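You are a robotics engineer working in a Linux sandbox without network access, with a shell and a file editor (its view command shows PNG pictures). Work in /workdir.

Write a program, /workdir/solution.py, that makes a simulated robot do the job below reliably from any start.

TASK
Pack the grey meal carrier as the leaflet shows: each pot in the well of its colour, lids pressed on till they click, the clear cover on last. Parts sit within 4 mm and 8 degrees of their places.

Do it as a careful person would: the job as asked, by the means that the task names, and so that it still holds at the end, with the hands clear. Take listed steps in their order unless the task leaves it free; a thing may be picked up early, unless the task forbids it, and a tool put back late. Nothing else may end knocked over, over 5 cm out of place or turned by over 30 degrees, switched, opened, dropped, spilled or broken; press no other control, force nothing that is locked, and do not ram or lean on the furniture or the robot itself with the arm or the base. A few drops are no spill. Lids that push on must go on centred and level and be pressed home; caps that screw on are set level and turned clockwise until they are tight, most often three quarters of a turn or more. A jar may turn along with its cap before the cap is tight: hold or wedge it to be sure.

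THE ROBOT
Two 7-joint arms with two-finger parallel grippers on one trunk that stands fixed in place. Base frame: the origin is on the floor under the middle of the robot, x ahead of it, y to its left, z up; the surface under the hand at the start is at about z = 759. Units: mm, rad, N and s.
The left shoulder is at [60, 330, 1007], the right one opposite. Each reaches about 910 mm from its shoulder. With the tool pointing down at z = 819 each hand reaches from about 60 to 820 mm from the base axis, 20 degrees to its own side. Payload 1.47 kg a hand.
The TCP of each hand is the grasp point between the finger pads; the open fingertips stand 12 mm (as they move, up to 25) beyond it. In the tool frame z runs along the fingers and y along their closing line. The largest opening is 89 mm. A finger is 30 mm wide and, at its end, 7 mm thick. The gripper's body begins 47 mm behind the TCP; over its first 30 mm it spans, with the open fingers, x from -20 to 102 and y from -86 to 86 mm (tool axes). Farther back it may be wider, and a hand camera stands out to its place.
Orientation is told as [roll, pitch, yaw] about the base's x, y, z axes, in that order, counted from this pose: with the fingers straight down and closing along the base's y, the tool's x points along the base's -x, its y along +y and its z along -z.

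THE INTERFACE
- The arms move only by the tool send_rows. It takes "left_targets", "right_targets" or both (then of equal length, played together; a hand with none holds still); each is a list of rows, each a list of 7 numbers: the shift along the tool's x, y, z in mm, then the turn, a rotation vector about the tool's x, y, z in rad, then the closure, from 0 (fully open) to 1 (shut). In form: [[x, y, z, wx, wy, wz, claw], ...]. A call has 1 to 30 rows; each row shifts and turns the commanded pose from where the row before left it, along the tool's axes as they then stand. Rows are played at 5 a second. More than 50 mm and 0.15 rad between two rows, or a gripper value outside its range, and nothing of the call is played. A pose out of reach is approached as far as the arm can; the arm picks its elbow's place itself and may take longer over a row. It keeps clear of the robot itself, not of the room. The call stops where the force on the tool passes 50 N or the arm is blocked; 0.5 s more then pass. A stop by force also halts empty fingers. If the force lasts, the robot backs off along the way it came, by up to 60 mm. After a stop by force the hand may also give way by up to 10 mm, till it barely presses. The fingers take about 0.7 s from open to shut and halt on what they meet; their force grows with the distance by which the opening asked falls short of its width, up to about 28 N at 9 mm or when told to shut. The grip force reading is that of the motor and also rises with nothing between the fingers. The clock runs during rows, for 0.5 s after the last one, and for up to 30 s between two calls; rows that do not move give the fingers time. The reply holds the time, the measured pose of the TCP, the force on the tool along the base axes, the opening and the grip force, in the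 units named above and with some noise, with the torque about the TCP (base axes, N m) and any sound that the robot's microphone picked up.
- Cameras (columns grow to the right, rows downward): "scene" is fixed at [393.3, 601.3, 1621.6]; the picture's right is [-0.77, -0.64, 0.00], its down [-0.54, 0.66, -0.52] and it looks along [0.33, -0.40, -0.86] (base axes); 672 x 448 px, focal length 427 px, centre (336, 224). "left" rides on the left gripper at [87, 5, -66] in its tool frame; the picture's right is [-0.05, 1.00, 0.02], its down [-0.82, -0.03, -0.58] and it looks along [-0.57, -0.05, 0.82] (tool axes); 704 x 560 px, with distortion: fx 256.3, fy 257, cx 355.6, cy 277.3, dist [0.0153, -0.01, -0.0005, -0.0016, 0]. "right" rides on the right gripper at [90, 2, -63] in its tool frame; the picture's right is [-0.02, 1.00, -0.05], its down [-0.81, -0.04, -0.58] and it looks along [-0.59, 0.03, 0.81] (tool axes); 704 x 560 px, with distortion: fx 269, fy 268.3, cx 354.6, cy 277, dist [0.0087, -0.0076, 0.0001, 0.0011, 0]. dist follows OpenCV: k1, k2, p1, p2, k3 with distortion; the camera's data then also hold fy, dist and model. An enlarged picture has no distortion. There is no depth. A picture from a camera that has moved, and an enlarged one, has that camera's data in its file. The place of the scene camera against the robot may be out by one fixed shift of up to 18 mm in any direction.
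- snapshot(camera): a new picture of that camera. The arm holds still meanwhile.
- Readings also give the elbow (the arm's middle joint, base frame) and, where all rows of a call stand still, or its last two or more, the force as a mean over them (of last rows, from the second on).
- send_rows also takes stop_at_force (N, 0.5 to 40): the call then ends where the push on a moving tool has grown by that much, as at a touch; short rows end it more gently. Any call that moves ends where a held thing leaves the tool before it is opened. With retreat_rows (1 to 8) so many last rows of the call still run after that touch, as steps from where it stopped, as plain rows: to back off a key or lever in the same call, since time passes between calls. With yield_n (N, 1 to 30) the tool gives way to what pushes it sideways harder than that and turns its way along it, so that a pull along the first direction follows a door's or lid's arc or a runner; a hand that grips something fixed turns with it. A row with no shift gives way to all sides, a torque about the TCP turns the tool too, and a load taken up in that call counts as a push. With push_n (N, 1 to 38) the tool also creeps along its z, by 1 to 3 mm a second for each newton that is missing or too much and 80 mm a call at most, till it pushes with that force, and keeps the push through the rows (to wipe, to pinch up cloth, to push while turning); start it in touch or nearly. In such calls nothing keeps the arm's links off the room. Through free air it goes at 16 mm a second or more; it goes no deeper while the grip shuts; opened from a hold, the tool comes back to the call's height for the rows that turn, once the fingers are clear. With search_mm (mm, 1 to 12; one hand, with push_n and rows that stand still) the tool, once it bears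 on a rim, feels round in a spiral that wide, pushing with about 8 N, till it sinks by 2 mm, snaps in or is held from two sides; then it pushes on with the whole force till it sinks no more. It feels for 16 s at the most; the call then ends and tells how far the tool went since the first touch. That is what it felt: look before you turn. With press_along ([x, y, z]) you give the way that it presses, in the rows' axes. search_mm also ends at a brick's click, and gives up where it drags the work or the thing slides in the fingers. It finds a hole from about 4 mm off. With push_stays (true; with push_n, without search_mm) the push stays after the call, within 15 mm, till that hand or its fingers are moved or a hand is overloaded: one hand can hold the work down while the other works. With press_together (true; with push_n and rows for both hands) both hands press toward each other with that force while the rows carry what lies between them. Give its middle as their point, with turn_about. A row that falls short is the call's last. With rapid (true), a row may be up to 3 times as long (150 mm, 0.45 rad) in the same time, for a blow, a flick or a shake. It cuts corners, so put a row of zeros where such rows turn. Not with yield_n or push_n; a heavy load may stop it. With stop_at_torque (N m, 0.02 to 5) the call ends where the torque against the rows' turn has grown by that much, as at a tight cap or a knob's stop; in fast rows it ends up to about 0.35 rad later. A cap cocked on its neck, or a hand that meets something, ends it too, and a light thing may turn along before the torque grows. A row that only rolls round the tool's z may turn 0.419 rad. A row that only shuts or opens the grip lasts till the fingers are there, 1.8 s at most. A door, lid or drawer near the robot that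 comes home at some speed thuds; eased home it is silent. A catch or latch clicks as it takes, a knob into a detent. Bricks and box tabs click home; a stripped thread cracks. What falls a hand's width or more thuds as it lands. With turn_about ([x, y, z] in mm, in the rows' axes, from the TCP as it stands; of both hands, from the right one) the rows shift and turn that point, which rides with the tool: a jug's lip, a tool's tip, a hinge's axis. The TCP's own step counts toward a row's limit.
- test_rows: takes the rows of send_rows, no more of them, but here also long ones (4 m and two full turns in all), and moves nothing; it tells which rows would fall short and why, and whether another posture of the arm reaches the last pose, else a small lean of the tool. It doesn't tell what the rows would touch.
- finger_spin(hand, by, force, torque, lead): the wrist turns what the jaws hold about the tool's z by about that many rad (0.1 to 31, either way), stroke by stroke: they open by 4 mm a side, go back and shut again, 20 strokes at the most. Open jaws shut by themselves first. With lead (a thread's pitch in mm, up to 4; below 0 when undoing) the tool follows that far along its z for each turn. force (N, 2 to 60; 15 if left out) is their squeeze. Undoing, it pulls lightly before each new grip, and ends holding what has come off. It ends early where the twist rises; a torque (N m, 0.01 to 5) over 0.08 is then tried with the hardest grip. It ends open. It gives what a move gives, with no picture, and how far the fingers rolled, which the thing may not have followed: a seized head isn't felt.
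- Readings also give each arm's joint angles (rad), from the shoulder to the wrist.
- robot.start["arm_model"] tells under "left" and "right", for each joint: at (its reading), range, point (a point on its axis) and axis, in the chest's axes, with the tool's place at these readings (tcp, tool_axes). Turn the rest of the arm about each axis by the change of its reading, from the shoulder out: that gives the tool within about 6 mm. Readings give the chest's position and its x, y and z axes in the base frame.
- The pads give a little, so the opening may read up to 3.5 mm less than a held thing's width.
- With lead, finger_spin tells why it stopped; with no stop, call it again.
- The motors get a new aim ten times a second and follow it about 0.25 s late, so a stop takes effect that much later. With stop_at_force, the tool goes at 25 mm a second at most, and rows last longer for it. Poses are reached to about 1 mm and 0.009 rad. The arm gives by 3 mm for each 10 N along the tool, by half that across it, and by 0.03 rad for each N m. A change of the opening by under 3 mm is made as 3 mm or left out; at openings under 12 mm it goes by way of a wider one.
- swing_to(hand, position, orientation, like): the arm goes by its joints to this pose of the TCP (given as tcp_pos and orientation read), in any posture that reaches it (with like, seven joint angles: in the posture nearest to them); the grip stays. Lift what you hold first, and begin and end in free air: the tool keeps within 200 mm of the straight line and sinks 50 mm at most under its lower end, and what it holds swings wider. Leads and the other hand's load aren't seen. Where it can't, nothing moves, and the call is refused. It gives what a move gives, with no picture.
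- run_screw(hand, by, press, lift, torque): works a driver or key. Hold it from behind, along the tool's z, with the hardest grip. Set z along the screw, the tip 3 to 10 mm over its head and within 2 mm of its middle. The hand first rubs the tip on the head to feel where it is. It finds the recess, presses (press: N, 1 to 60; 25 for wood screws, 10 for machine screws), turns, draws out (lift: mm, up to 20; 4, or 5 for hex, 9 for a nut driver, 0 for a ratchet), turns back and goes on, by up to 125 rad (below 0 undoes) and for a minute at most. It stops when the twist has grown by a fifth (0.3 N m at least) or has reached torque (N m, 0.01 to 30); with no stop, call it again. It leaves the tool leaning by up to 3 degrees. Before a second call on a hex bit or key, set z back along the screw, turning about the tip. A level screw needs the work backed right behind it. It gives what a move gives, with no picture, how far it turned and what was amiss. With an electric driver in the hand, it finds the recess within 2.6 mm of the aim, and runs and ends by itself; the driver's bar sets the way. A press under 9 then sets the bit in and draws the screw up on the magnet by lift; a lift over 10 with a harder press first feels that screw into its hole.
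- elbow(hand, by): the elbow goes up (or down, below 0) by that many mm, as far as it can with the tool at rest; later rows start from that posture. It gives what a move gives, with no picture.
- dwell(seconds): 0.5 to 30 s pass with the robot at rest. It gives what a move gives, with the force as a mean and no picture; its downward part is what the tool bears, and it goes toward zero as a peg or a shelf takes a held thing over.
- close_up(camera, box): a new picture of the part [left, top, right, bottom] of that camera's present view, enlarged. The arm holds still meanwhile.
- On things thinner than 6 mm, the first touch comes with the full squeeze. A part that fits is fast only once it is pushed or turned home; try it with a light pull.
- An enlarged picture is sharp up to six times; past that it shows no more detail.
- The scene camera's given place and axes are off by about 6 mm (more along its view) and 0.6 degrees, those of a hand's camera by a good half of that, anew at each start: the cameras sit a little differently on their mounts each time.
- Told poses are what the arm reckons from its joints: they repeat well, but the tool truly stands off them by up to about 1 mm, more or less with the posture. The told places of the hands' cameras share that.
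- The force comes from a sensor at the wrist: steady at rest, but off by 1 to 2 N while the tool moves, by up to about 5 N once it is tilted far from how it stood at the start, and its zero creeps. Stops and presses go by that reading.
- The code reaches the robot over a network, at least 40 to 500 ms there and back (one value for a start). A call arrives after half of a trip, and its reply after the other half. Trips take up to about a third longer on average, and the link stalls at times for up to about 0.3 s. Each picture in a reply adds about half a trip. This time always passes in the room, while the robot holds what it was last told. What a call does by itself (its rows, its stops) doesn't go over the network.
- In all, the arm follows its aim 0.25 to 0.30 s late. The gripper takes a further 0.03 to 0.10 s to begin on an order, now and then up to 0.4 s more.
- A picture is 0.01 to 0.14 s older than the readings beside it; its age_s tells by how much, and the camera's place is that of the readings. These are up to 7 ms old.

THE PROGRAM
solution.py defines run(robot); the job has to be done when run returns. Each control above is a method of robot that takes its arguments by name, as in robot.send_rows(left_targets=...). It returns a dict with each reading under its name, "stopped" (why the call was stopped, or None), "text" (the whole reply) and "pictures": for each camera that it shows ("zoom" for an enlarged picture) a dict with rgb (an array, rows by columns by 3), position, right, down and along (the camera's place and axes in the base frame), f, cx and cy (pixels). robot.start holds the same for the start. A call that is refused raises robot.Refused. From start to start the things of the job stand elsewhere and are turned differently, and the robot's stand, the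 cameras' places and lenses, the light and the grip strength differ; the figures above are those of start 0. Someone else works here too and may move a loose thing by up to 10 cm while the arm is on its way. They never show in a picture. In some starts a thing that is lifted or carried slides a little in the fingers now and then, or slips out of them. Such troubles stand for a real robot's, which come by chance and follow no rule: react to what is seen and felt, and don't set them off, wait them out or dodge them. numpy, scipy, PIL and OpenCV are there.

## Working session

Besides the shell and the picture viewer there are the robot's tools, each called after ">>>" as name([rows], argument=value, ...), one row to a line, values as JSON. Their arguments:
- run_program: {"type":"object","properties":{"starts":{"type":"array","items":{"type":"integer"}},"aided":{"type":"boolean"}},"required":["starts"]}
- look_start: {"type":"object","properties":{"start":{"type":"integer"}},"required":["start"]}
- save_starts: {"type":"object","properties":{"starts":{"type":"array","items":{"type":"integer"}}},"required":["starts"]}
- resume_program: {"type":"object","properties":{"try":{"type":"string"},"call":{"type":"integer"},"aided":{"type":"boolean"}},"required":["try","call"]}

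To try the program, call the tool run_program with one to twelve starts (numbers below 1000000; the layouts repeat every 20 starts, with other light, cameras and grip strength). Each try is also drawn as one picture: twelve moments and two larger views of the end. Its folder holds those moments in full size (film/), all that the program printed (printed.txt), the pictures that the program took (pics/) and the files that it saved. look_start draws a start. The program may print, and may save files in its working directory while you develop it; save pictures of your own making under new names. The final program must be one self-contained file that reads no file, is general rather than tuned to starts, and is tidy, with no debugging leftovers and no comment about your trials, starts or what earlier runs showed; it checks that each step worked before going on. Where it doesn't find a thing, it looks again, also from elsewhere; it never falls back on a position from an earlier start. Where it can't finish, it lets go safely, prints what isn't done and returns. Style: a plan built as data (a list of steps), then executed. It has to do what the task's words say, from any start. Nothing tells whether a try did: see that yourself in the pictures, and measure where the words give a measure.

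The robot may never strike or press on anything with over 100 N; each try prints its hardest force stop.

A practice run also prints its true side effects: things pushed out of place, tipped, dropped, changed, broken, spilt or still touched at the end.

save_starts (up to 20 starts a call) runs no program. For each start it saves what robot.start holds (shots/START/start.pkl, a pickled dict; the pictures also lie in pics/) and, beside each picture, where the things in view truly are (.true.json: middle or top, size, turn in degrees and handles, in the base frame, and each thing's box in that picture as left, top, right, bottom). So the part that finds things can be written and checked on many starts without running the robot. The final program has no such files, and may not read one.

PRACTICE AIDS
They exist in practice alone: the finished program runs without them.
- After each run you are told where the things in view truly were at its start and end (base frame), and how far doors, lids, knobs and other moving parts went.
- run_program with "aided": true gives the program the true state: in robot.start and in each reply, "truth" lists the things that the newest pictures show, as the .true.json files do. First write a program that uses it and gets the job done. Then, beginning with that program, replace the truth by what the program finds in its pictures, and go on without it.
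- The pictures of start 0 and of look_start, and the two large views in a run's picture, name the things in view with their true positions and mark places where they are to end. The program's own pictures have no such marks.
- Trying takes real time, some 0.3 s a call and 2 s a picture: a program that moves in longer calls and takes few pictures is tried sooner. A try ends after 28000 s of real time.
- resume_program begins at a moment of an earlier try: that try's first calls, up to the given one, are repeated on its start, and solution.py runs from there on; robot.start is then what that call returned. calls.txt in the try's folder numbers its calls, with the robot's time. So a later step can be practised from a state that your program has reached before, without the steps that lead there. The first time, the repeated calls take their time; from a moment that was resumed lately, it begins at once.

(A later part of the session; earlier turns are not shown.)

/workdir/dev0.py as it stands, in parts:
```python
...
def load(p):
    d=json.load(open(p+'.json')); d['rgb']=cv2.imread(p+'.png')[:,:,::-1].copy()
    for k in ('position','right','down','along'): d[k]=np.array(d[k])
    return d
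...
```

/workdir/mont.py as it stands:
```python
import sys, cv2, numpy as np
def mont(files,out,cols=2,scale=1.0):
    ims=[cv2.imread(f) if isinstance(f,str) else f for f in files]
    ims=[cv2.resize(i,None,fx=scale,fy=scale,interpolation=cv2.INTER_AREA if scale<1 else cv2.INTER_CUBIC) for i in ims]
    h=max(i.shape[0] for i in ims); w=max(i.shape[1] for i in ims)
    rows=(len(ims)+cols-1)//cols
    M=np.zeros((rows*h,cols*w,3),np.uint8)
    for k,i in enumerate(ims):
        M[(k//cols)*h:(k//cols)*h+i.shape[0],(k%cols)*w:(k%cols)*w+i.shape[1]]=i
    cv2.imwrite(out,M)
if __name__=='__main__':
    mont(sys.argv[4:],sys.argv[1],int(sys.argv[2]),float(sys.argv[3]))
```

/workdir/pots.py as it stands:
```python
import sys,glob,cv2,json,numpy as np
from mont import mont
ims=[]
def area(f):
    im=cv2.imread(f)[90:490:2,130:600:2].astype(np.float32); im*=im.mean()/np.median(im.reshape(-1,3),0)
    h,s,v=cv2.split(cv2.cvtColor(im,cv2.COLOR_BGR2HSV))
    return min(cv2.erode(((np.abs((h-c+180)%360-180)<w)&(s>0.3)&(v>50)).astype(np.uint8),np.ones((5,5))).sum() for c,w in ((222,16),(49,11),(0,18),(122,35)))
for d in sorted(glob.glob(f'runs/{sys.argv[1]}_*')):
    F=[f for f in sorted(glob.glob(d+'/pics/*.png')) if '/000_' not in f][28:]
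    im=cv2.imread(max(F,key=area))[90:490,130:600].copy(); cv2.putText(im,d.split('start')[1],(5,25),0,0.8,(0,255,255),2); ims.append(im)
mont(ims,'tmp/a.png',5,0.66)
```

>>> run_program(starts=[110,111,112,113,114,115,116,117,118,119], aided=false)

```text
start 110: the program ran to its end; ended at 466 s after 271 calls; force stops 0; side effects: none; picture: runs/034_start110/film.png
truly, at the start (base frame, mm): meal carrier middle [680.0, 210.0, 786.0], turned -94.0 degrees; portion pot middle [722.0, 10.0, 794.0], turned -96.0 degrees; portion pot middle [883.0, -88.0, 794.0], turned -71.0 degrees; portion pot middle [691.0, -130.0, 794.0], turned -130.0 degrees; portion pot middle [823.0, -21.0, 794.0], turned -71.0 degrees; cold pack middle [552.0, 260.0, 797.0], turned 21.0 degrees; apple juice brick middle [541.0, 144.0, 799.0], turned 16.0 degrees; oatcake packet middle [542.0, 71.0, 792.0], turned 8.0 degrees; carrier cover middle [627.0, 498.0, 803.0], turned 12.0 degrees; portion lid middle [532.0, -35.0, 773.0], turned -105.0 degrees; portion lid middle [592.0, -149.0, 773.0], turned -63.0 degrees; portion lid middle [598.0, 0.0, 773.0], turned -71.0 degrees; portion lid middle [629.0, -88.0, 773.0], turned -106.0 degrees
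truly, at the end (base frame, mm): meal carrier middle [682.0, 210.0, 786.0], turned -94.0 degrees; portion pot middle [725.0, 298.0, 805.0], turned -70.0 degrees; portion pot middle [720.0, 224.0, 805.0], turned -75.0 degrees; portion pot middle [652.0, 303.0, 805.0], turned -104.0 degrees; portion pot middle [645.0, 229.0, 805.0], turned -14.0 degrees; cold pack middle [678.0, 168.0, 808.0], turned 86.0 degrees; apple juice brick middle [709.0, 114.0, 810.0], turned 86.0 degrees; oatcake packet middle [641.0, 118.0, 803.0], turned 86.0 degrees; carrier cover middle [682.0, 210.0, 831.0], turned -94.0 degrees; portion lid middle [652.0, 303.0, 830.0], turned -94.0 degrees; portion lid middle [725.0, 298.0, 830.0], turned 8.0 degrees; portion lid middle [645.0, 229.0, 830.0], turned 1.0 degrees; portion lid middle [720.0, 224.0, 830.0], turned -36.0 degrees

start 111: the program ran to its end; ended at 475 s after 285 calls; force stops 0; side effects: none; picture: runs/034_start111/film.png
truly, at the start (base frame, mm): meal carrier middle [716.0, 124.0, 787.0], turned -97.0 degrees; portion pot middle [911.0, -158.0, 796.0], turned -113.0 degrees; portion pot middle [724.0, -187.0, 796.0], turned -115.0 degrees; portion pot middle [708.0, -96.0, 796.0], turned -107.0 degrees; portion pot middle [806.0, -65.0, 796.0], turned -89.0 degrees; cold pack middle [587.0, 235.0, 798.0], turned -17.0 degrees; apple juice brick middle [581.0, 83.0, 800.0], turned -12.0 degrees; oatcake packet middle [527.0, 27.0, 794.0], turned 6.0 degrees; carrier cover middle [729.0, 416.0, 805.0], turned -10.0 degrees; portion lid middle [558.0, -85.0, 774.0], turned -105.0 degrees; portion lid middle [545.0, -235.0, 774.0], turned -138.0 degrees; portion lid middle [636.0, -76.0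, 774.0], turned -82.0 degrees; portion lid middle [621.0, -171.0, 774.0], turned -79.0 degrees
truly, at the end (base frame, mm): meal carrier middle [716.0, 123.0, 787.0], turned -97.0 degrees; portion pot middle [766.0, 212.0, 807.0], turned -151.0 degrees; portion pot middle [758.0, 135.0, 807.0], turned -124.0 degrees; portion pot middle [691.0, 221.0, 807.0], turned -84.0 degrees; portion pot middle [680.0, 145.0, 807.0], turned -36.0 degrees; cold pack middle [711.0, 79.0, 810.0], turned -97.0 degrees; apple juice brick middle [737.0, 20.0, 812.0], turned 83.0 degrees; oatcake packet middle [670.0, 30.0, 805.0], turned 83.0 degrees; carrier cover middle [716.0, 124.0, 834.0], turned -97.0 degrees; portion lid middle [758.0, 135.0, 832.0], turned -85.0 degrees; portion lid middle [691.0, 221.0, 832.0], turned -100.0 degrees; portion lid middle [766.0, 212.0, 832.0], turned -32.0 degrees; portion lid middle [680.0, 145.0, 832.0], turned 4.0 degrees

start 112: the program ran to its end; ended at 495 s after 287 calls; force stops 0; side effects: none; picture: runs/034_start112/film.png
truly, at the start (base frame, mm): meal carrier middle [714.0, 180.0, 786.0], turned -99.0 degrees; portion pot middle [870.0, -87.0, 795.0], turned -111.0 degrees; portion pot middle [720.0, -166.0, 795.0], turned -85.0 degrees; portion pot middle [716.0, -49.0, 795.0], turned -74.0 degrees; portion pot middle [824.0, -10.0, 795.0], turned -89.0 degrees; cold pack middle [555.0, 243.0, 798.0], turned 38.0 degrees; apple juice brick middle [519.0, 150.0, 800.0], turned 6.0 degrees; oatcake packet middle [533.0, 71.0, 793.0], turned -18.0 degrees; carrier cover middle [699.0, 474.0, 805.0], turned -4.0 degrees; portion lid middle [561.0, -42.0, 773.0], turned -82.0 degrees; portion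 lid middle [555.0, -172.0, 773.0], turned -132.0 degrees; portion lid middle [622.0, -60.0, 773.0], turned -97.0 degrees; portion lid middle [637.0, -152.0, 773.0], turned -98.0 degrees
truly, at the end (base frame, mm): meal carrier middle [715.0, 180.0, 786.0], turned -99.0 degrees; portion pot middle [770.0, 270.0, 807.0], turned -30.0 degrees; portion pot middle [758.0, 191.0, 807.0], turned -125.0 degrees; portion pot middle [693.0, 282.0, 807.0], turned -54.0 degrees; portion pot middle [680.0, 204.0, 807.0], turned -53.0 degrees; cold pack middle [709.0, 135.0, 810.0], turned 81.0 degrees; apple juice brick middle [735.0, 74.0, 812.0], turned 81.0 degrees; oatcake packet middle [665.0, 86.0, 805.0], turned 81.0 degrees; carrier cover middle [716.0, 180.0, 835.0], turned -100.0 degrees; portion lid middle [758.0, 191.0, 833.0], turned -63.0 degrees; portion lid middle [693.0, 282.0, 833.0], turned -112.0 degrees; portion lid middle [680.0, 204.0, 833.0], turned -122.0 degrees; portion lid middle [770.0, 270.0, 833.0], turned -33.0 degrees

start 113: the program ran to its end; ended at 537 s after 319 calls; force stops 0; side effects: none; picture: runs/034_start113/film.png
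truly, at the start (base frame, mm): meal carrier middle [732.0, 134.0, 786.0], turned -98.0 degrees; portion pot middle [809.0, -91.0, 795.0], turned -85.0 degrees; portion pot middle [932.0, -210.0, 795.0], turned -107.0 degrees; portion pot middle [688.0, -209.0, 795.0], turned -112.0 degrees; portion pot middle [551.0, 15.0, 795.0], turned -91.0 degrees; cold pack middle [603.0, 220.0, 798.0], turned -7.0 degrees; apple juice brick middle [593.0, 94.0, 799.0], turned -16.0 degrees; oatcake packet middle [747.0, -60.0, 793.0], turned -119.0 degrees; carrier cover middle [715.0, 410.0, 804.0], turned 9.0 degrees; portion lid middle [588.0, -96.0, 773.0], turned -74.0 degrees; portion lid middle [554.0, -184.0, 773.0], turned -98.0 degrees; portion lid middle [668.0, -118.0, 773.0], turned -59.0 degrees; portion lid middle [633.0, -166.0, 773.0], turned -97.0 degrees
truly, at the end (base frame, mm): meal carrier middle [733.0, 134.0, 786.0], turned -98.0 degrees; portion pot middle [784.0, 219.0, 806.0], turned -17.0 degrees; portion pot middle [773.0, 145.0, 806.0], turned -100.0 degrees; portion pot middle [709.0, 229.0, 806.0], turned -106.0 degrees; portion pot middle [699.0, 155.0, 806.0], turned -129.0 degrees; cold pack middle [728.0, 91.0, 809.0], turned 82.0 degrees; apple juice brick middle [753.0, 34.0, 811.0], turned 82.0 degrees; oatcake packet middle [687.0, 45.0, 804.0], turned -98.0 degrees; carrier cover middle [734.0, 134.0, 832.0], turned -99.0 degrees; portion lid middle [709.0, 229.0, 830.0], turned -85.0 degrees; portion lid middle [699.0, 155.0, 830.0], turned -31.0 degrees; portion lid middle [773.0, 145.0, 830.0], turned -84.0 degrees; portion lid middle [784.0, 219.0, 830.0], turned -32.0 degrees
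cover onto the carrier: the cover slipped from the fingers.

start 114: the program ran to its end; ended at 568 s after 335 calls; force stops 0; side effects: none; picture: runs/034_start114/film.png
truly, at the start (base frame, mm): meal carrier middle [715.0, 90.0, 779.0], turned -80.0 degrees; portion pot middle [822.0, -72.0, 787.0], turned -116.0 degrees; portion pot middle [742.0, -292.0, 787.0], turned -135.0 degrees; portion pot middle [539.0, -17.0, 787.0], turned -112.0 degrees; portion pot middle [853.0, -172.0, 787.0], turned -117.0 degrees; cold pack middle [572.0, 197.0, 790.0], turned 5.0 degrees; apple juice brick middle [552.0, 57.0, 792.0], turned -7.0 degrees; oatcake packet middle [661.0, -270.0, 785.0], turned -90.0 degrees; carrier cover middle [710.0, 384.0, 796.0], turned -22.0 degrees; portion lid middle [575.0, -96.0, 766.0], turned -89.0 degrees; portion lid middle [553.0, -227.0, 766.0], turned -92.0 degrees; portion lid middle [634.0, -117.0, 766.0], turned -105.0 degrees; portion lid middle [718.0, -212.0, 766.0], turned -106.0 degrees
truly, at the end (base frame, mm): meal carrier middle [716.0, 90.0, 779.0], turned -80.0 degrees; portion pot middle [738.0, 187.0, 798.0], turned -124.0 degrees; portion pot middle [751.0, 113.0, 798.0], turned -125.0 degrees; portion pot middle [664.0, 174.0, 798.0], turned -72.0 degrees; portion pot middle [677.0, 101.0, 798.0], turned -48.0 degrees; cold pack middle [723.0, 47.0, 801.0], turned 100.0 degrees; apple juice brick middle [767.0, 3.0, 803.0], turned -80.0 degrees; oatcake packet middle [699.0, -10.0, 796.0], turned -80.0 degrees; carrier cover middle [716.0, 91.0, 824.0], turned -80.0 degrees; portion lid middle [751.0, 113.0, 823.0], turned -107.0 degrees; portion lid middle [664.0, 174.0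, 823.0], turned -67.0 degrees; portion lid middle [738.0, 187.0, 823.0], turned -94.0 degrees; portion lid middle [677.0, 101.0, 823.0], turned -66.0 degrees
red pot into its well: the fingers missed the red pot.
juice into the carrier: the juice slipped from the fingers.

start 115: the program ran to its end; ended at 698 s after 358 calls; force stops 0; side effects: none; picture: runs/034_start115/film.png
truly, at the start (base frame, mm): meal carrier middle [709.0, 152.0, 779.0], turned -94.0 degrees; portion pot middle [815.0, -230.0, 788.0], turned -145.0 degrees; portion pot middle [871.0, -109.0, 788.0], turned -90.0 degrees; portion pot middle [751.0, -127.0, 788.0], turned -137.0 degrees; portion pot middle [720.0, -207.0, 788.0], turned -68.0 degrees; cold pack middle [578.0, 233.0, 791.0], turned 20.0 degrees; apple juice brick middle [543.0, 156.0, 793.0], turned 33.0 degrees; oatcake packet middle [540.0, 40.0, 786.0], turned -21.0 degrees; carrier cover middle [691.0, 448.0, 798.0], turned -12.0 degrees; portion lid middle [581.0, -104.0, 766.0], turned -88.0 degrees; portion lid middle [583.0, -180.0, 766.0], turned -63.0 degrees; portion lid middle [647.0, -89.0, 766.0], turned -107.0 degrees; portion lid middle [645.0, -185.0, 766.0], turned -108.0 degrees
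truly, at the end (base frame, mm): meal carrier middle [710.0, 151.0, 779.0], turned -94.0 degrees; portion pot middle [757.0, 242.0, 799.0], turned -87.0 degrees; portion pot middle [751.0, 165.0, 799.0], turned -95.0 degrees; portion pot middle [679.0, 247.0, 799.0], turned -157.0 degrees; portion pot middle [674.0, 172.0, 799.0], turned -27.0 degrees; cold pack middle [708.0, 106.0, 802.0], turned 86.0 degrees; apple juice brick middle [737.0, 49.0, 804.0], turned 86.0 degrees; oatcake packet middle [668.0, 55.0, 798.0], turned -94.0 degrees; carrier cover middle [711.0, 151.0, 826.0], turned -94.0 degrees; portion lid middle [674.0, 172.0, 825.0], turned -173.0 degrees; portion lid middle [679.0, 247.0, 825.0], turned -15.0 degrees; portion lid middle [751.0, 165.0, 825.0], turned -142.0 degrees; portion lid middle [757.0, 242.0, 825.0], turned -62.0 degrees
green pot into its well: the fingers missed the green pot.
juice into the carrier: the juice did not go home.

start 116: the program ran to its end; ended at 511 s after 305 calls; force stops 0; side effects: none; picture: runs/034_start116/film.png
truly, at the start (base frame, mm): meal carrier middle [723.0, 148.0, 779.0], turned -107.0 degrees; portion pot middle [736.0, -93.0, 788.0], turned -110.0 degrees; portion pot middle [823.0, -48.0, 788.0], turned -100.0 degrees; portion pot middle [545.0, 115.0, 788.0], turned -84.0 degrees; portion pot middle [540.0, 34.0, 788.0], turned -85.0 degrees; cold pack middle [572.0, 237.0, 791.0], turned -2.0 degrees; apple juice brick middle [878.0, -161.0, 793.0], turned -85.0 degrees; oatcake packet middle [703.0, -188.0, 786.0], turned 54.0 degrees; carrier cover middle [735.0, 446.0, 798.0], turned -9.0 degrees; portion lid middle [541.0, -66.0, 766.0], turned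 -63.0 degrees; portion lid middle [532.0, -155.0, 766.0], turned -67.0 degrees; portion lid middle [634.0, -73.0, 766.0], turned -80.0 degrees; portion lid middle [614.0, -145.0, 766.0], turned -64.0 degrees
truly, at the end (base frame, mm): meal carrier middle [724.0, 148.0, 779.0], turned -107.0 degrees; portion pot middle [788.0, 229.0, 800.0], turned -81.0 degrees; portion pot middle [767.0, 155.0, 800.0], turned -116.0 degrees; portion pot middle [715.0, 250.0, 800.0], turned -25.0 degrees; portion pot middle [692.0, 178.0, 800.0], turned 2.0 degrees; cold pack middle [712.0, 105.0, 802.0], turned 74.0 degrees; apple juice brick middle [729.0, 43.0, 804.0], turned -107.0 degrees; oatcake packet middle [663.0, 62.0, 798.0], turned 74.0 degrees; carrier cover middle [723.0, 148.0, 827.0], turned 73.0 degrees; portion lid middle [715.0, 250.0, 825.0], turned 18.0 degrees; portion lid middle [692.0, 178.0, 825.0], turned -30.0 degrees; portion lid middle [767.0, 155.0, 825.0], turned -68.0 degrees; portion lid middle [788.0, 229.0, 825.0], turned -21.0 degrees
red pot into its well: the fingers missed the red pot.

start 117: the program ran to its end; ended at 657 s after 299 calls; force stops 0; side effects: none; picture: runs/034_start117/film.png
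truly, at the start (base frame, mm): meal carrier middle [715.0, 202.0, 775.0], turned -75.0 degrees; portion pot middle [752.0, -23.0, 783.0], turned -105.0 degrees; portion pot middle [821.0, -16.0, 783.0], turned -87.0 degrees; portion pot middle [726.0, -170.0, 783.0], turned -112.0 degrees; portion pot middle [870.0, -160.0, 783.0], turned -97.0 degrees; cold pack middle [560.0, 280.0, 786.0], turned 29.0 degrees; apple juice brick middle [570.0, 166.0, 788.0], turned -17.0 degrees; oatcake packet middle [553.0, 43.0, 782.0], turned 17.0 degrees; carrier cover middle [679.0, 463.0, 793.0], turned 11.0 degrees; portion lid middle [567.0, -51.0, 761.0], turned -117.0 degrees; portion lid middle [598.0, -192.0, 761.0], turned -96.0 degrees; portion lid middle [656.0, -52.0, 761.0], turned -83.0 degrees; portion lid middle [646.0, -134.0, 761.0], turned -93.0 degrees
truly, at the end (base frame, mm): meal carrier middle [717.0, 201.0, 775.0], turned -75.0 degrees; portion pot middle [732.0, 303.0, 795.0], turned -75.0 degrees; portion pot middle [751.0, 228.0, 795.0], turned -88.0 degrees; portion pot middle [656.0, 283.0, 795.0], turned -84.0 degrees; portion pot middle [676.0, 208.0, 795.0], turned -83.0 degrees; cold pack middle [730.0, 158.0, 798.0], turned 105.0 degrees; apple juice brick middle [777.0, 113.0, 800.0], turned -75.0 degrees; oatcake packet middle [711.0, 95.0, 793.0], turned 105.0 degrees; carrier cover middle [717.0, 201.0, 822.0], turned -76.0 degrees; portion lid middle [656.0, 283.0, 821.0], turned -58.0 degrees; portion lid middle [732.0, 303.0, 821.0], turned -10.0 degrees; portion lid middle [676.0, 208.0, 821.0], turned -86.0 degrees; portion lid middle [751.0, 228.0, 821.0], turned -94.0 degrees

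start 118: the program ran to its end; ended at 580 s after 301 calls; force stops 0; side effects: none; picture: runs/034_start118/film.png
truly, at the start (base frame, mm): meal carrier middle [711.0, 112.0, 785.0], turned -94.0 degrees; portion pot middle [537.0, 19.0, 794.0], turned -109.0 degrees; portion pot middle [743.0, -122.0, 794.0], turned -53.0 degrees; portion pot middle [864.0, -246.0, 794.0], turned -93.0 degrees; portion pot middle [688.0, -227.0, 794.0], turned -61.0 degrees; cold pack middle [591.0, 189.0, 797.0], turned 6.0 degrees; apple juice brick middle [555.0, 103.0, 798.0], turned 9.0 degrees; oatcake packet middle [871.0, -123.0, 792.0], turned 147.0 degrees; carrier cover middle [704.0, 435.0, 803.0], turned -11.0 degrees; portion lid middle [578.0, -73.0, 772.0], turned -91.0 degrees; portion lid middle [565.0, -218.0, 772.0], turned -102.0 degrees; portion lid middle [664.0, -86.0, 772.0], turned -92.0 degrees; portion lid middle [639.0, -177.0, 772.0], turned -86.0 degrees
truly, at the end (base frame, mm): meal carrier middle [712.0, 112.0, 785.0], turned -94.0 degrees; portion pot middle [757.0, 203.0, 805.0], turned -68.0 degrees; portion pot middle [751.0, 128.0, 805.0], turned -42.0 degrees; portion pot middle [680.0, 208.0, 805.0], turned -67.0 degrees; portion pot middle [676.0, 132.0, 805.0], turned -19.0 degrees; cold pack middle [710.0, 68.0, 808.0], turned 86.0 degrees; apple juice brick middle [741.0, 10.0, 810.0], turned 87.0 degrees; oatcake packet middle [672.0, 15.0, 803.0], turned 87.0 degrees; carrier cover middle [714.0, 112.0, 832.0], turned -94.0 degrees; portion lid middle [676.0, 132.0, 831.0], turned -94.0 degrees; portion lid middle [757.0, 203.0, 831.0], turned -61.0 degrees; portion lid middle [680.0, 208.0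, 831.0], turned -96.0 degrees; portion lid middle [751.0, 128.0, 831.0], turned -90.0 degrees

start 119: the program ran to its end; ended at 526 s after 293 calls; force stops 0; side effects: none; picture: runs/034_start119/film.png
truly, at the start (base frame, mm): meal carrier middle [725.0, 150.0, 772.0], turned -89.0 degrees; portion pot middle [867.0, -104.0, 781.0], turned -107.0 degrees; portion pot middle [724.0, -68.0, 781.0], turned -85.0 degrees; portion pot middle [700.0, -203.0, 781.0], turned -83.0 degrees; portion pot middle [874.0, -201.0, 781.0], turned -124.0 degrees; cold pack middle [555.0, 239.0, 784.0], turned -11.0 degrees; apple juice brick middle [599.0, 130.0, 786.0], turned -11.0 degrees; oatcake packet middle [544.0, 29.0, 779.0], turned -13.0 degrees; carrier cover middle [704.0, 431.0, 791.0], turned 8.0 degrees; portion lid middle [583.0, -45.0, 758.0], turned -96.0 degrees; portion lid middle [566.0, -151.0, 758.0], turned -99.0 degrees; portion lid middle [776.0, -28.0, 758.0], turned -93.0 degrees; portion lid middle [667.0, -117.0, 758.0], turned -71.0 degrees
truly, at the end (base frame, mm): meal carrier middle [725.0, 150.0, 772.0], turned -89.0 degrees; portion pot middle [764.0, 247.0, 793.0], turned -120.0 degrees; portion pot middle [765.0, 168.0, 793.0], turned -109.0 degrees; portion pot middle [683.0, 247.0, 793.0], turned -38.0 degrees; portion pot middle [687.0, 167.0, 793.0], turned -78.0 degrees; cold pack middle [728.0, 105.0, 796.0], turned -89.0 degrees; apple juice brick middle [763.0, 50.0, 798.0], turned 91.0 degrees; oatcake packet middle [693.0, 49.0, 791.0], turned 91.0 degrees; carrier cover middle [727.0, 150.0, 820.0], turned -89.0 degrees; portion lid middle [765.0, 168.0, 819.0], turned -53.0 degrees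; portion lid middle [683.0, 247.0, 819.0], turned -68.0 degrees; portion lid middle [687.0, 167.0, 819.0], turned -122.0 degrees; portion lid middle [764.0, 247.0, 819.0], turned -98.0 degrees
lid onto the red pot: the fingers met something on their way down to the lid.
```

```bash
cd /workdir && cat > meas.py <<'EOF'
import numpy as np
# carrier x y yaw | 4 pots x y | cold x y yaw | juice x y yaw | oat x y yaw | cover x y yaw
D='''100 676 195 -95 725 288 718 209 646 297 638 216 672 150 85 703 90 -95 629 98 -95 676 196 -95
101 713 114 -96 763 207 754 127 684 216 676 135 710 67 84 739 8 84 668 14 -96 714 114 -96
102 701 137 -82 729 240 739 161 649 228 659 149 708 91 98 750 40 98 679 31 -83 700 137 -83
103 695 196 -91 737 290 734 211 660 291 657 214 695 152 88 727 97 -91 659 97 89 696 195 -91
104 687 134 -99 741 221 729 146 664 235 652 157 681 90 -99 708 31 -99 639 41 -98 687 134 -99
105 687 200 -87 722 297 725 219 643 294 648 216 689 155 93 726 101 -87 655 99 -87 686 200 -87
106 733 139 -83 760 236 769 161 684 227 693 152 738 96 -83 778 48 97 710 40 -83 733 140 -83
107 713 171 -109 780 246 755 175 709 270 684 199 699 130 -109 713 70 71 649 92 -109 713 171 71
108 666 272 -88 701 368 704 290 625 365 628 287 669 228 93 705 174 93 636 172 92 668 272 -88
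109 708 133 -100 761 219 749 143 687 231 674 156 701 90 80 725 29 -99 658 41 80 708 133 -100
110 682 210 -94 725 298 720 224 652 303 645 229 678 168 86 709 114 86 641 118 86 682 210 -94
111 716 123 -97 766 212 758 135 691 221 680 145 711 79 -97 737 20 83 670 30 83 716 124 -97
112 715 180 -99 770 270 758 191 693 282 680 204 709 135 81 735 74 81 665 86 81 716 180 -100
113 733 134 -98 784 219 773 145 709 229 699 155 728 91 82 753 34 82 687 45 -98 734 134 -99
114 716 90 -80 738 187 751 113 664 174 677 101 723 47 100 767 3 -80 699 -10 -80 716 91 -80
115 710 151 -94 757 242 751 165 679 247 674 172 708 106 86 737 49 86 668 55 -94 711 151 -94
116 724 148 -107 788 229 767 155 715 250 692 178 712 105 74 729 43 -107 663 62 74 723 148 73
117 717 201 -75 732 303 751 228 656 283 676 208 730 158 105 777 113 -75 711 95 105 717 201 -76
118 712 112 -94 757 203 751 128 680 208 676 132 710 68 86 741 10 87 672 15 87 714 112 -94
119 725 150 -89 764 247 765 168 683 247 687 167 728 105 -89 763 50 91 693 49 91 727 150 -89'''
M=np.array([(-98,40),(-18,40),(-98,-40),(-18,-40),(46,0),(103,36),(103,-36),(0,0)],float); W=[]
for l in D.split('\n'):
    v=np.array(l.split(),float); a=np.radians(v[3]); R=np.array([[np.cos(a),-np.sin(a)],[np.sin(a),np.cos(a)]])
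    B=v[12:].reshape(4,3); P=(np.vstack([v[4:12].reshape(4,2),B[:,:2]])-v[1:3])@R; s=(P*M).sum()/(M*M).sum()
    W.append((np.linalg.norm(P-s*M,axis=1).max(),np.abs((B[:,2]-v[3]+90)%180-90).max()))
print(np.round(W,1).T, np.max(W,0))
EOF
python meas.py; python pots.py '03[34]'; cp tmp/a.png tmp/c.png; python - <<'EOF'
import glob,json,numpy as np,cv2
from mont import mont
from math import cos,sin,radians
ims=[]
def add(s,f):
    im=cv2.imread(f); cv2.putText(im,f'{s} '+f.split('/')[-1][:-4],(5,35),0,1.2,(0,255,255),3); ims.append(im)
for s in (103,114,115,116,119):
    F=[f for f in sorted(glob.glob(f'runs/03[34]_start{s}/pics/*.png')) if '/000_' not in f]
    J=[json.load(open(f[:-4]+'.json')) for f in F]
    a0=np.array(J[0]['along']); c,n=cos(radians(-10)),sin(radians(-10)); R=np.array([[c,-n,0],[n,c,0],[0,0,1]])
    K=[i for i,j in enumerate(J) if i>8 and 'left' in F[i] and np.linalg.norm(np.array(j['along'])-R@a0)<0.02 and np.linalg.norm(np.array(j['right'])-R@J[0]['right'])<0.02]
    print(s,[F[i].split('/')[-1] for i in K])
    for i in K:
        for k in (i-3,i-2,i-1,i+1,i+2,i+4): add(s,F[k])
mont(ims,'tmp/b.png',6,0.38)
EOF
md5sum solution.py
```

```text
[[3.1 2.2 2.2 2.  2.4 2.5 1.9 1.8 2.  1.4 1.4 1.8 1.9 1.5 2.2 2.  2.  2.1
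  2.  2.2]
 [0.  0.  1.  1.  1.  0.  0.  0.  1.  1.  0.  0.  1.  1.  0.  0.  1.  1.
  1.  0. ]] [3.07739091 1.        ]
103 ['058_left.png']
114 ['082_left.png']
115 ['122_left.png', '342_left.png']
116 ['137_left.png']
119 ['198_left.png']
2d8d55e6edf4c4680cacb6da7eb77401  solution.py
```

View /workdir/tmp/c.png

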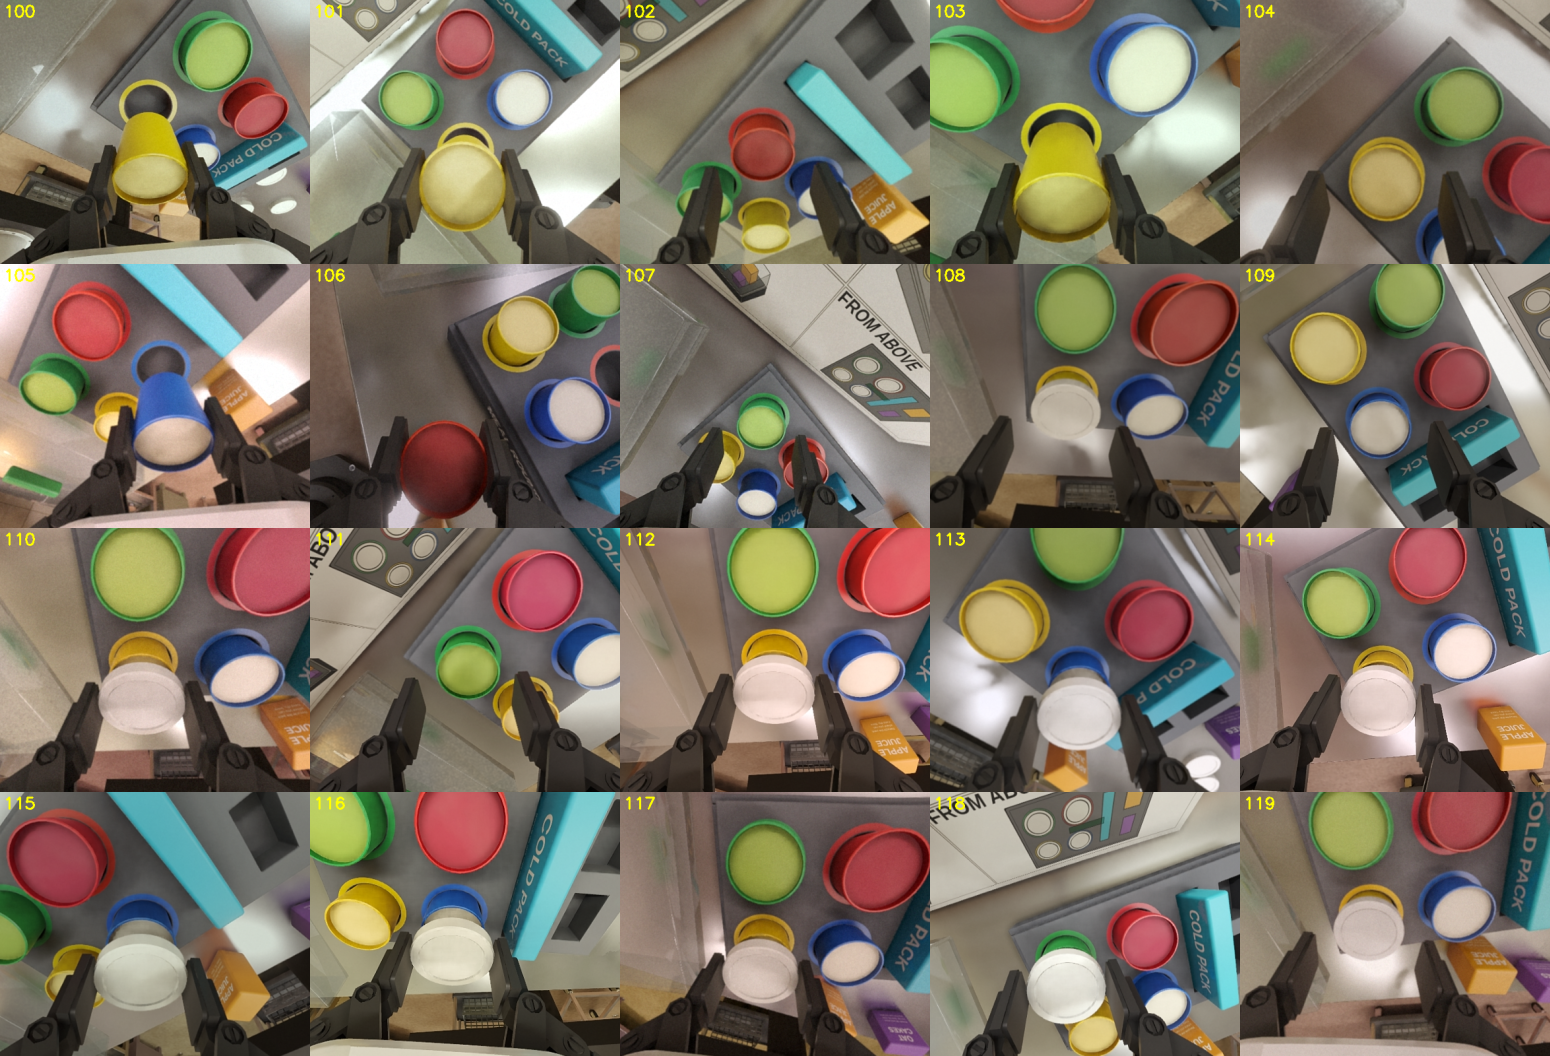

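View /workdir/tmp/b.png

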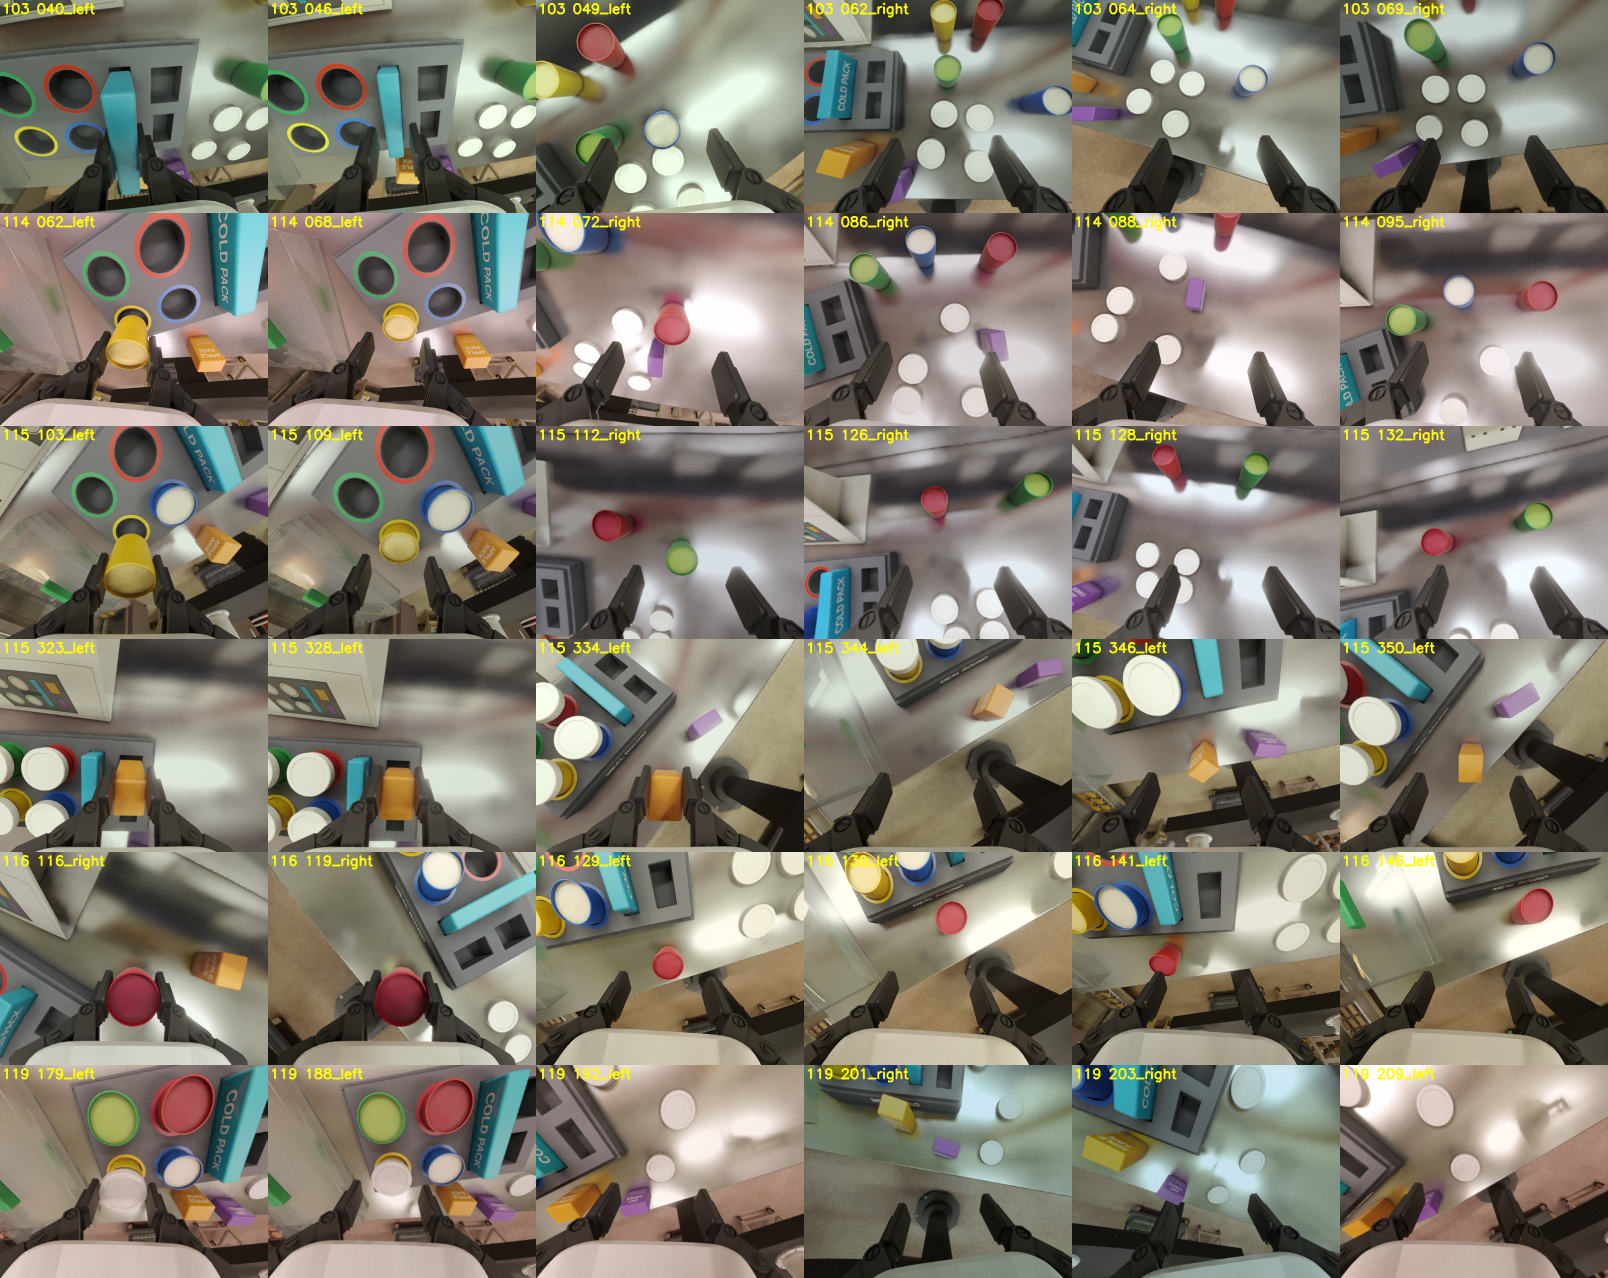

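```bash
cd /workdir && python - <<'EOF'
import glob,cv2
from mont import mont
ims=[]
for s,K in ((104,(9,10,11,12,13,-6,-1)),(108,(-19,-18,-17,-16,-12,-6,-1)),(113,(-11,-10,-9,-8,-7,-6,-1)),(114,(-20,-19,-18,-17,-12,-6,-1))):
    F=[f for f in sorted(glob.glob(f'runs/03[34]_start{s}/pics/*.png')) if '/000_' not in f]
    for k in K:
        im=cv2.imread(F[k]); cv2.putText(im,f'{s} '+F[k].split('/')[-1][:-4],(5,35),0,1.2,(0,255,255),3); ims.append(im)
mont(ims,'tmp/b.png',7,0.34)
EOF
cmp solution.py runs/034_start119/solution.py && cmp solution.py runs/033_start100/solution.py && echo same
```

```text
same
```

View /workdir/tmp/b.png

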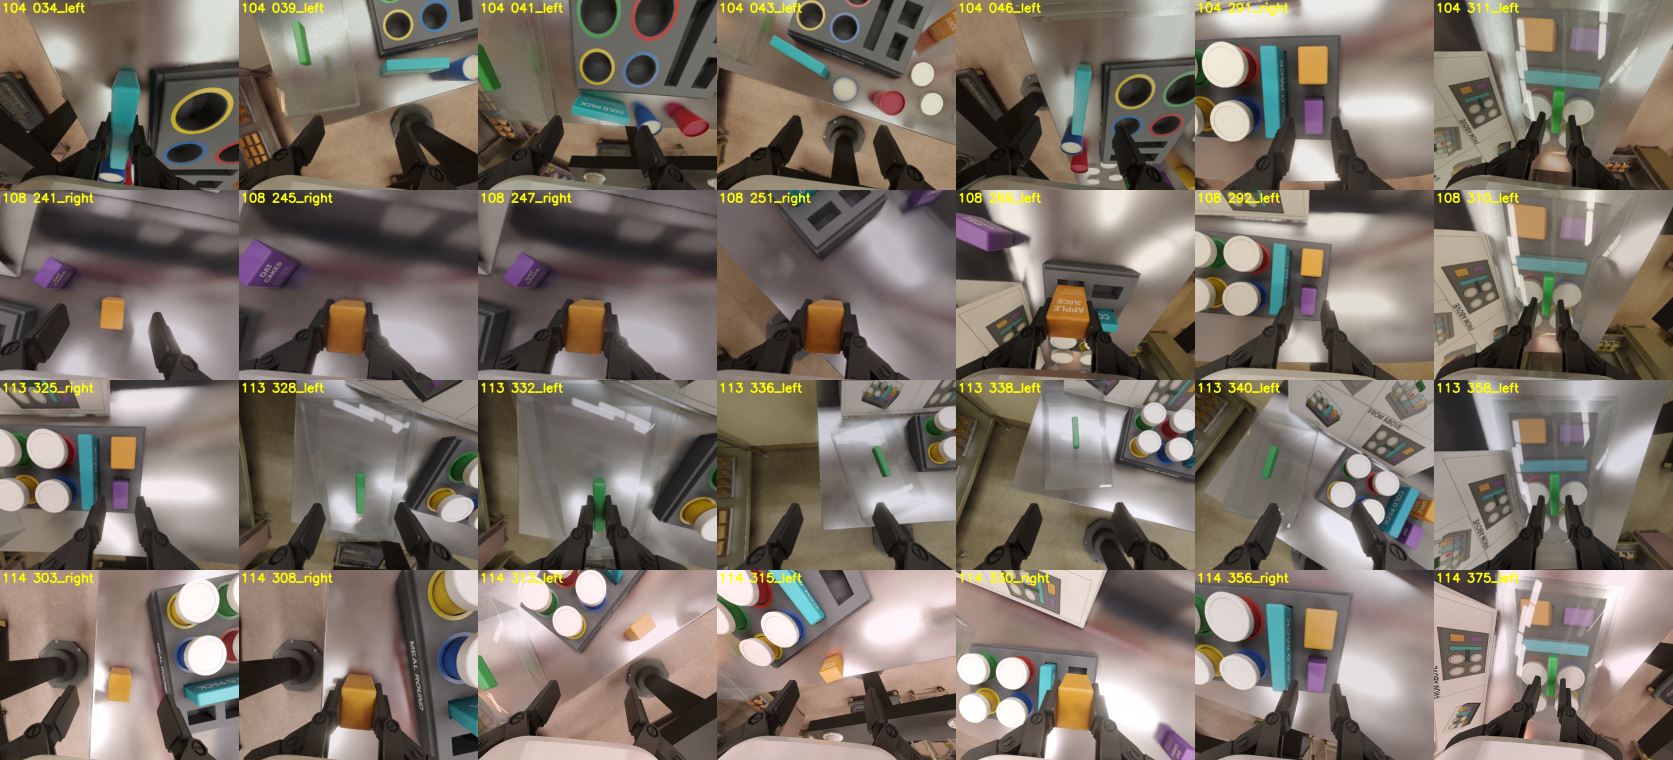

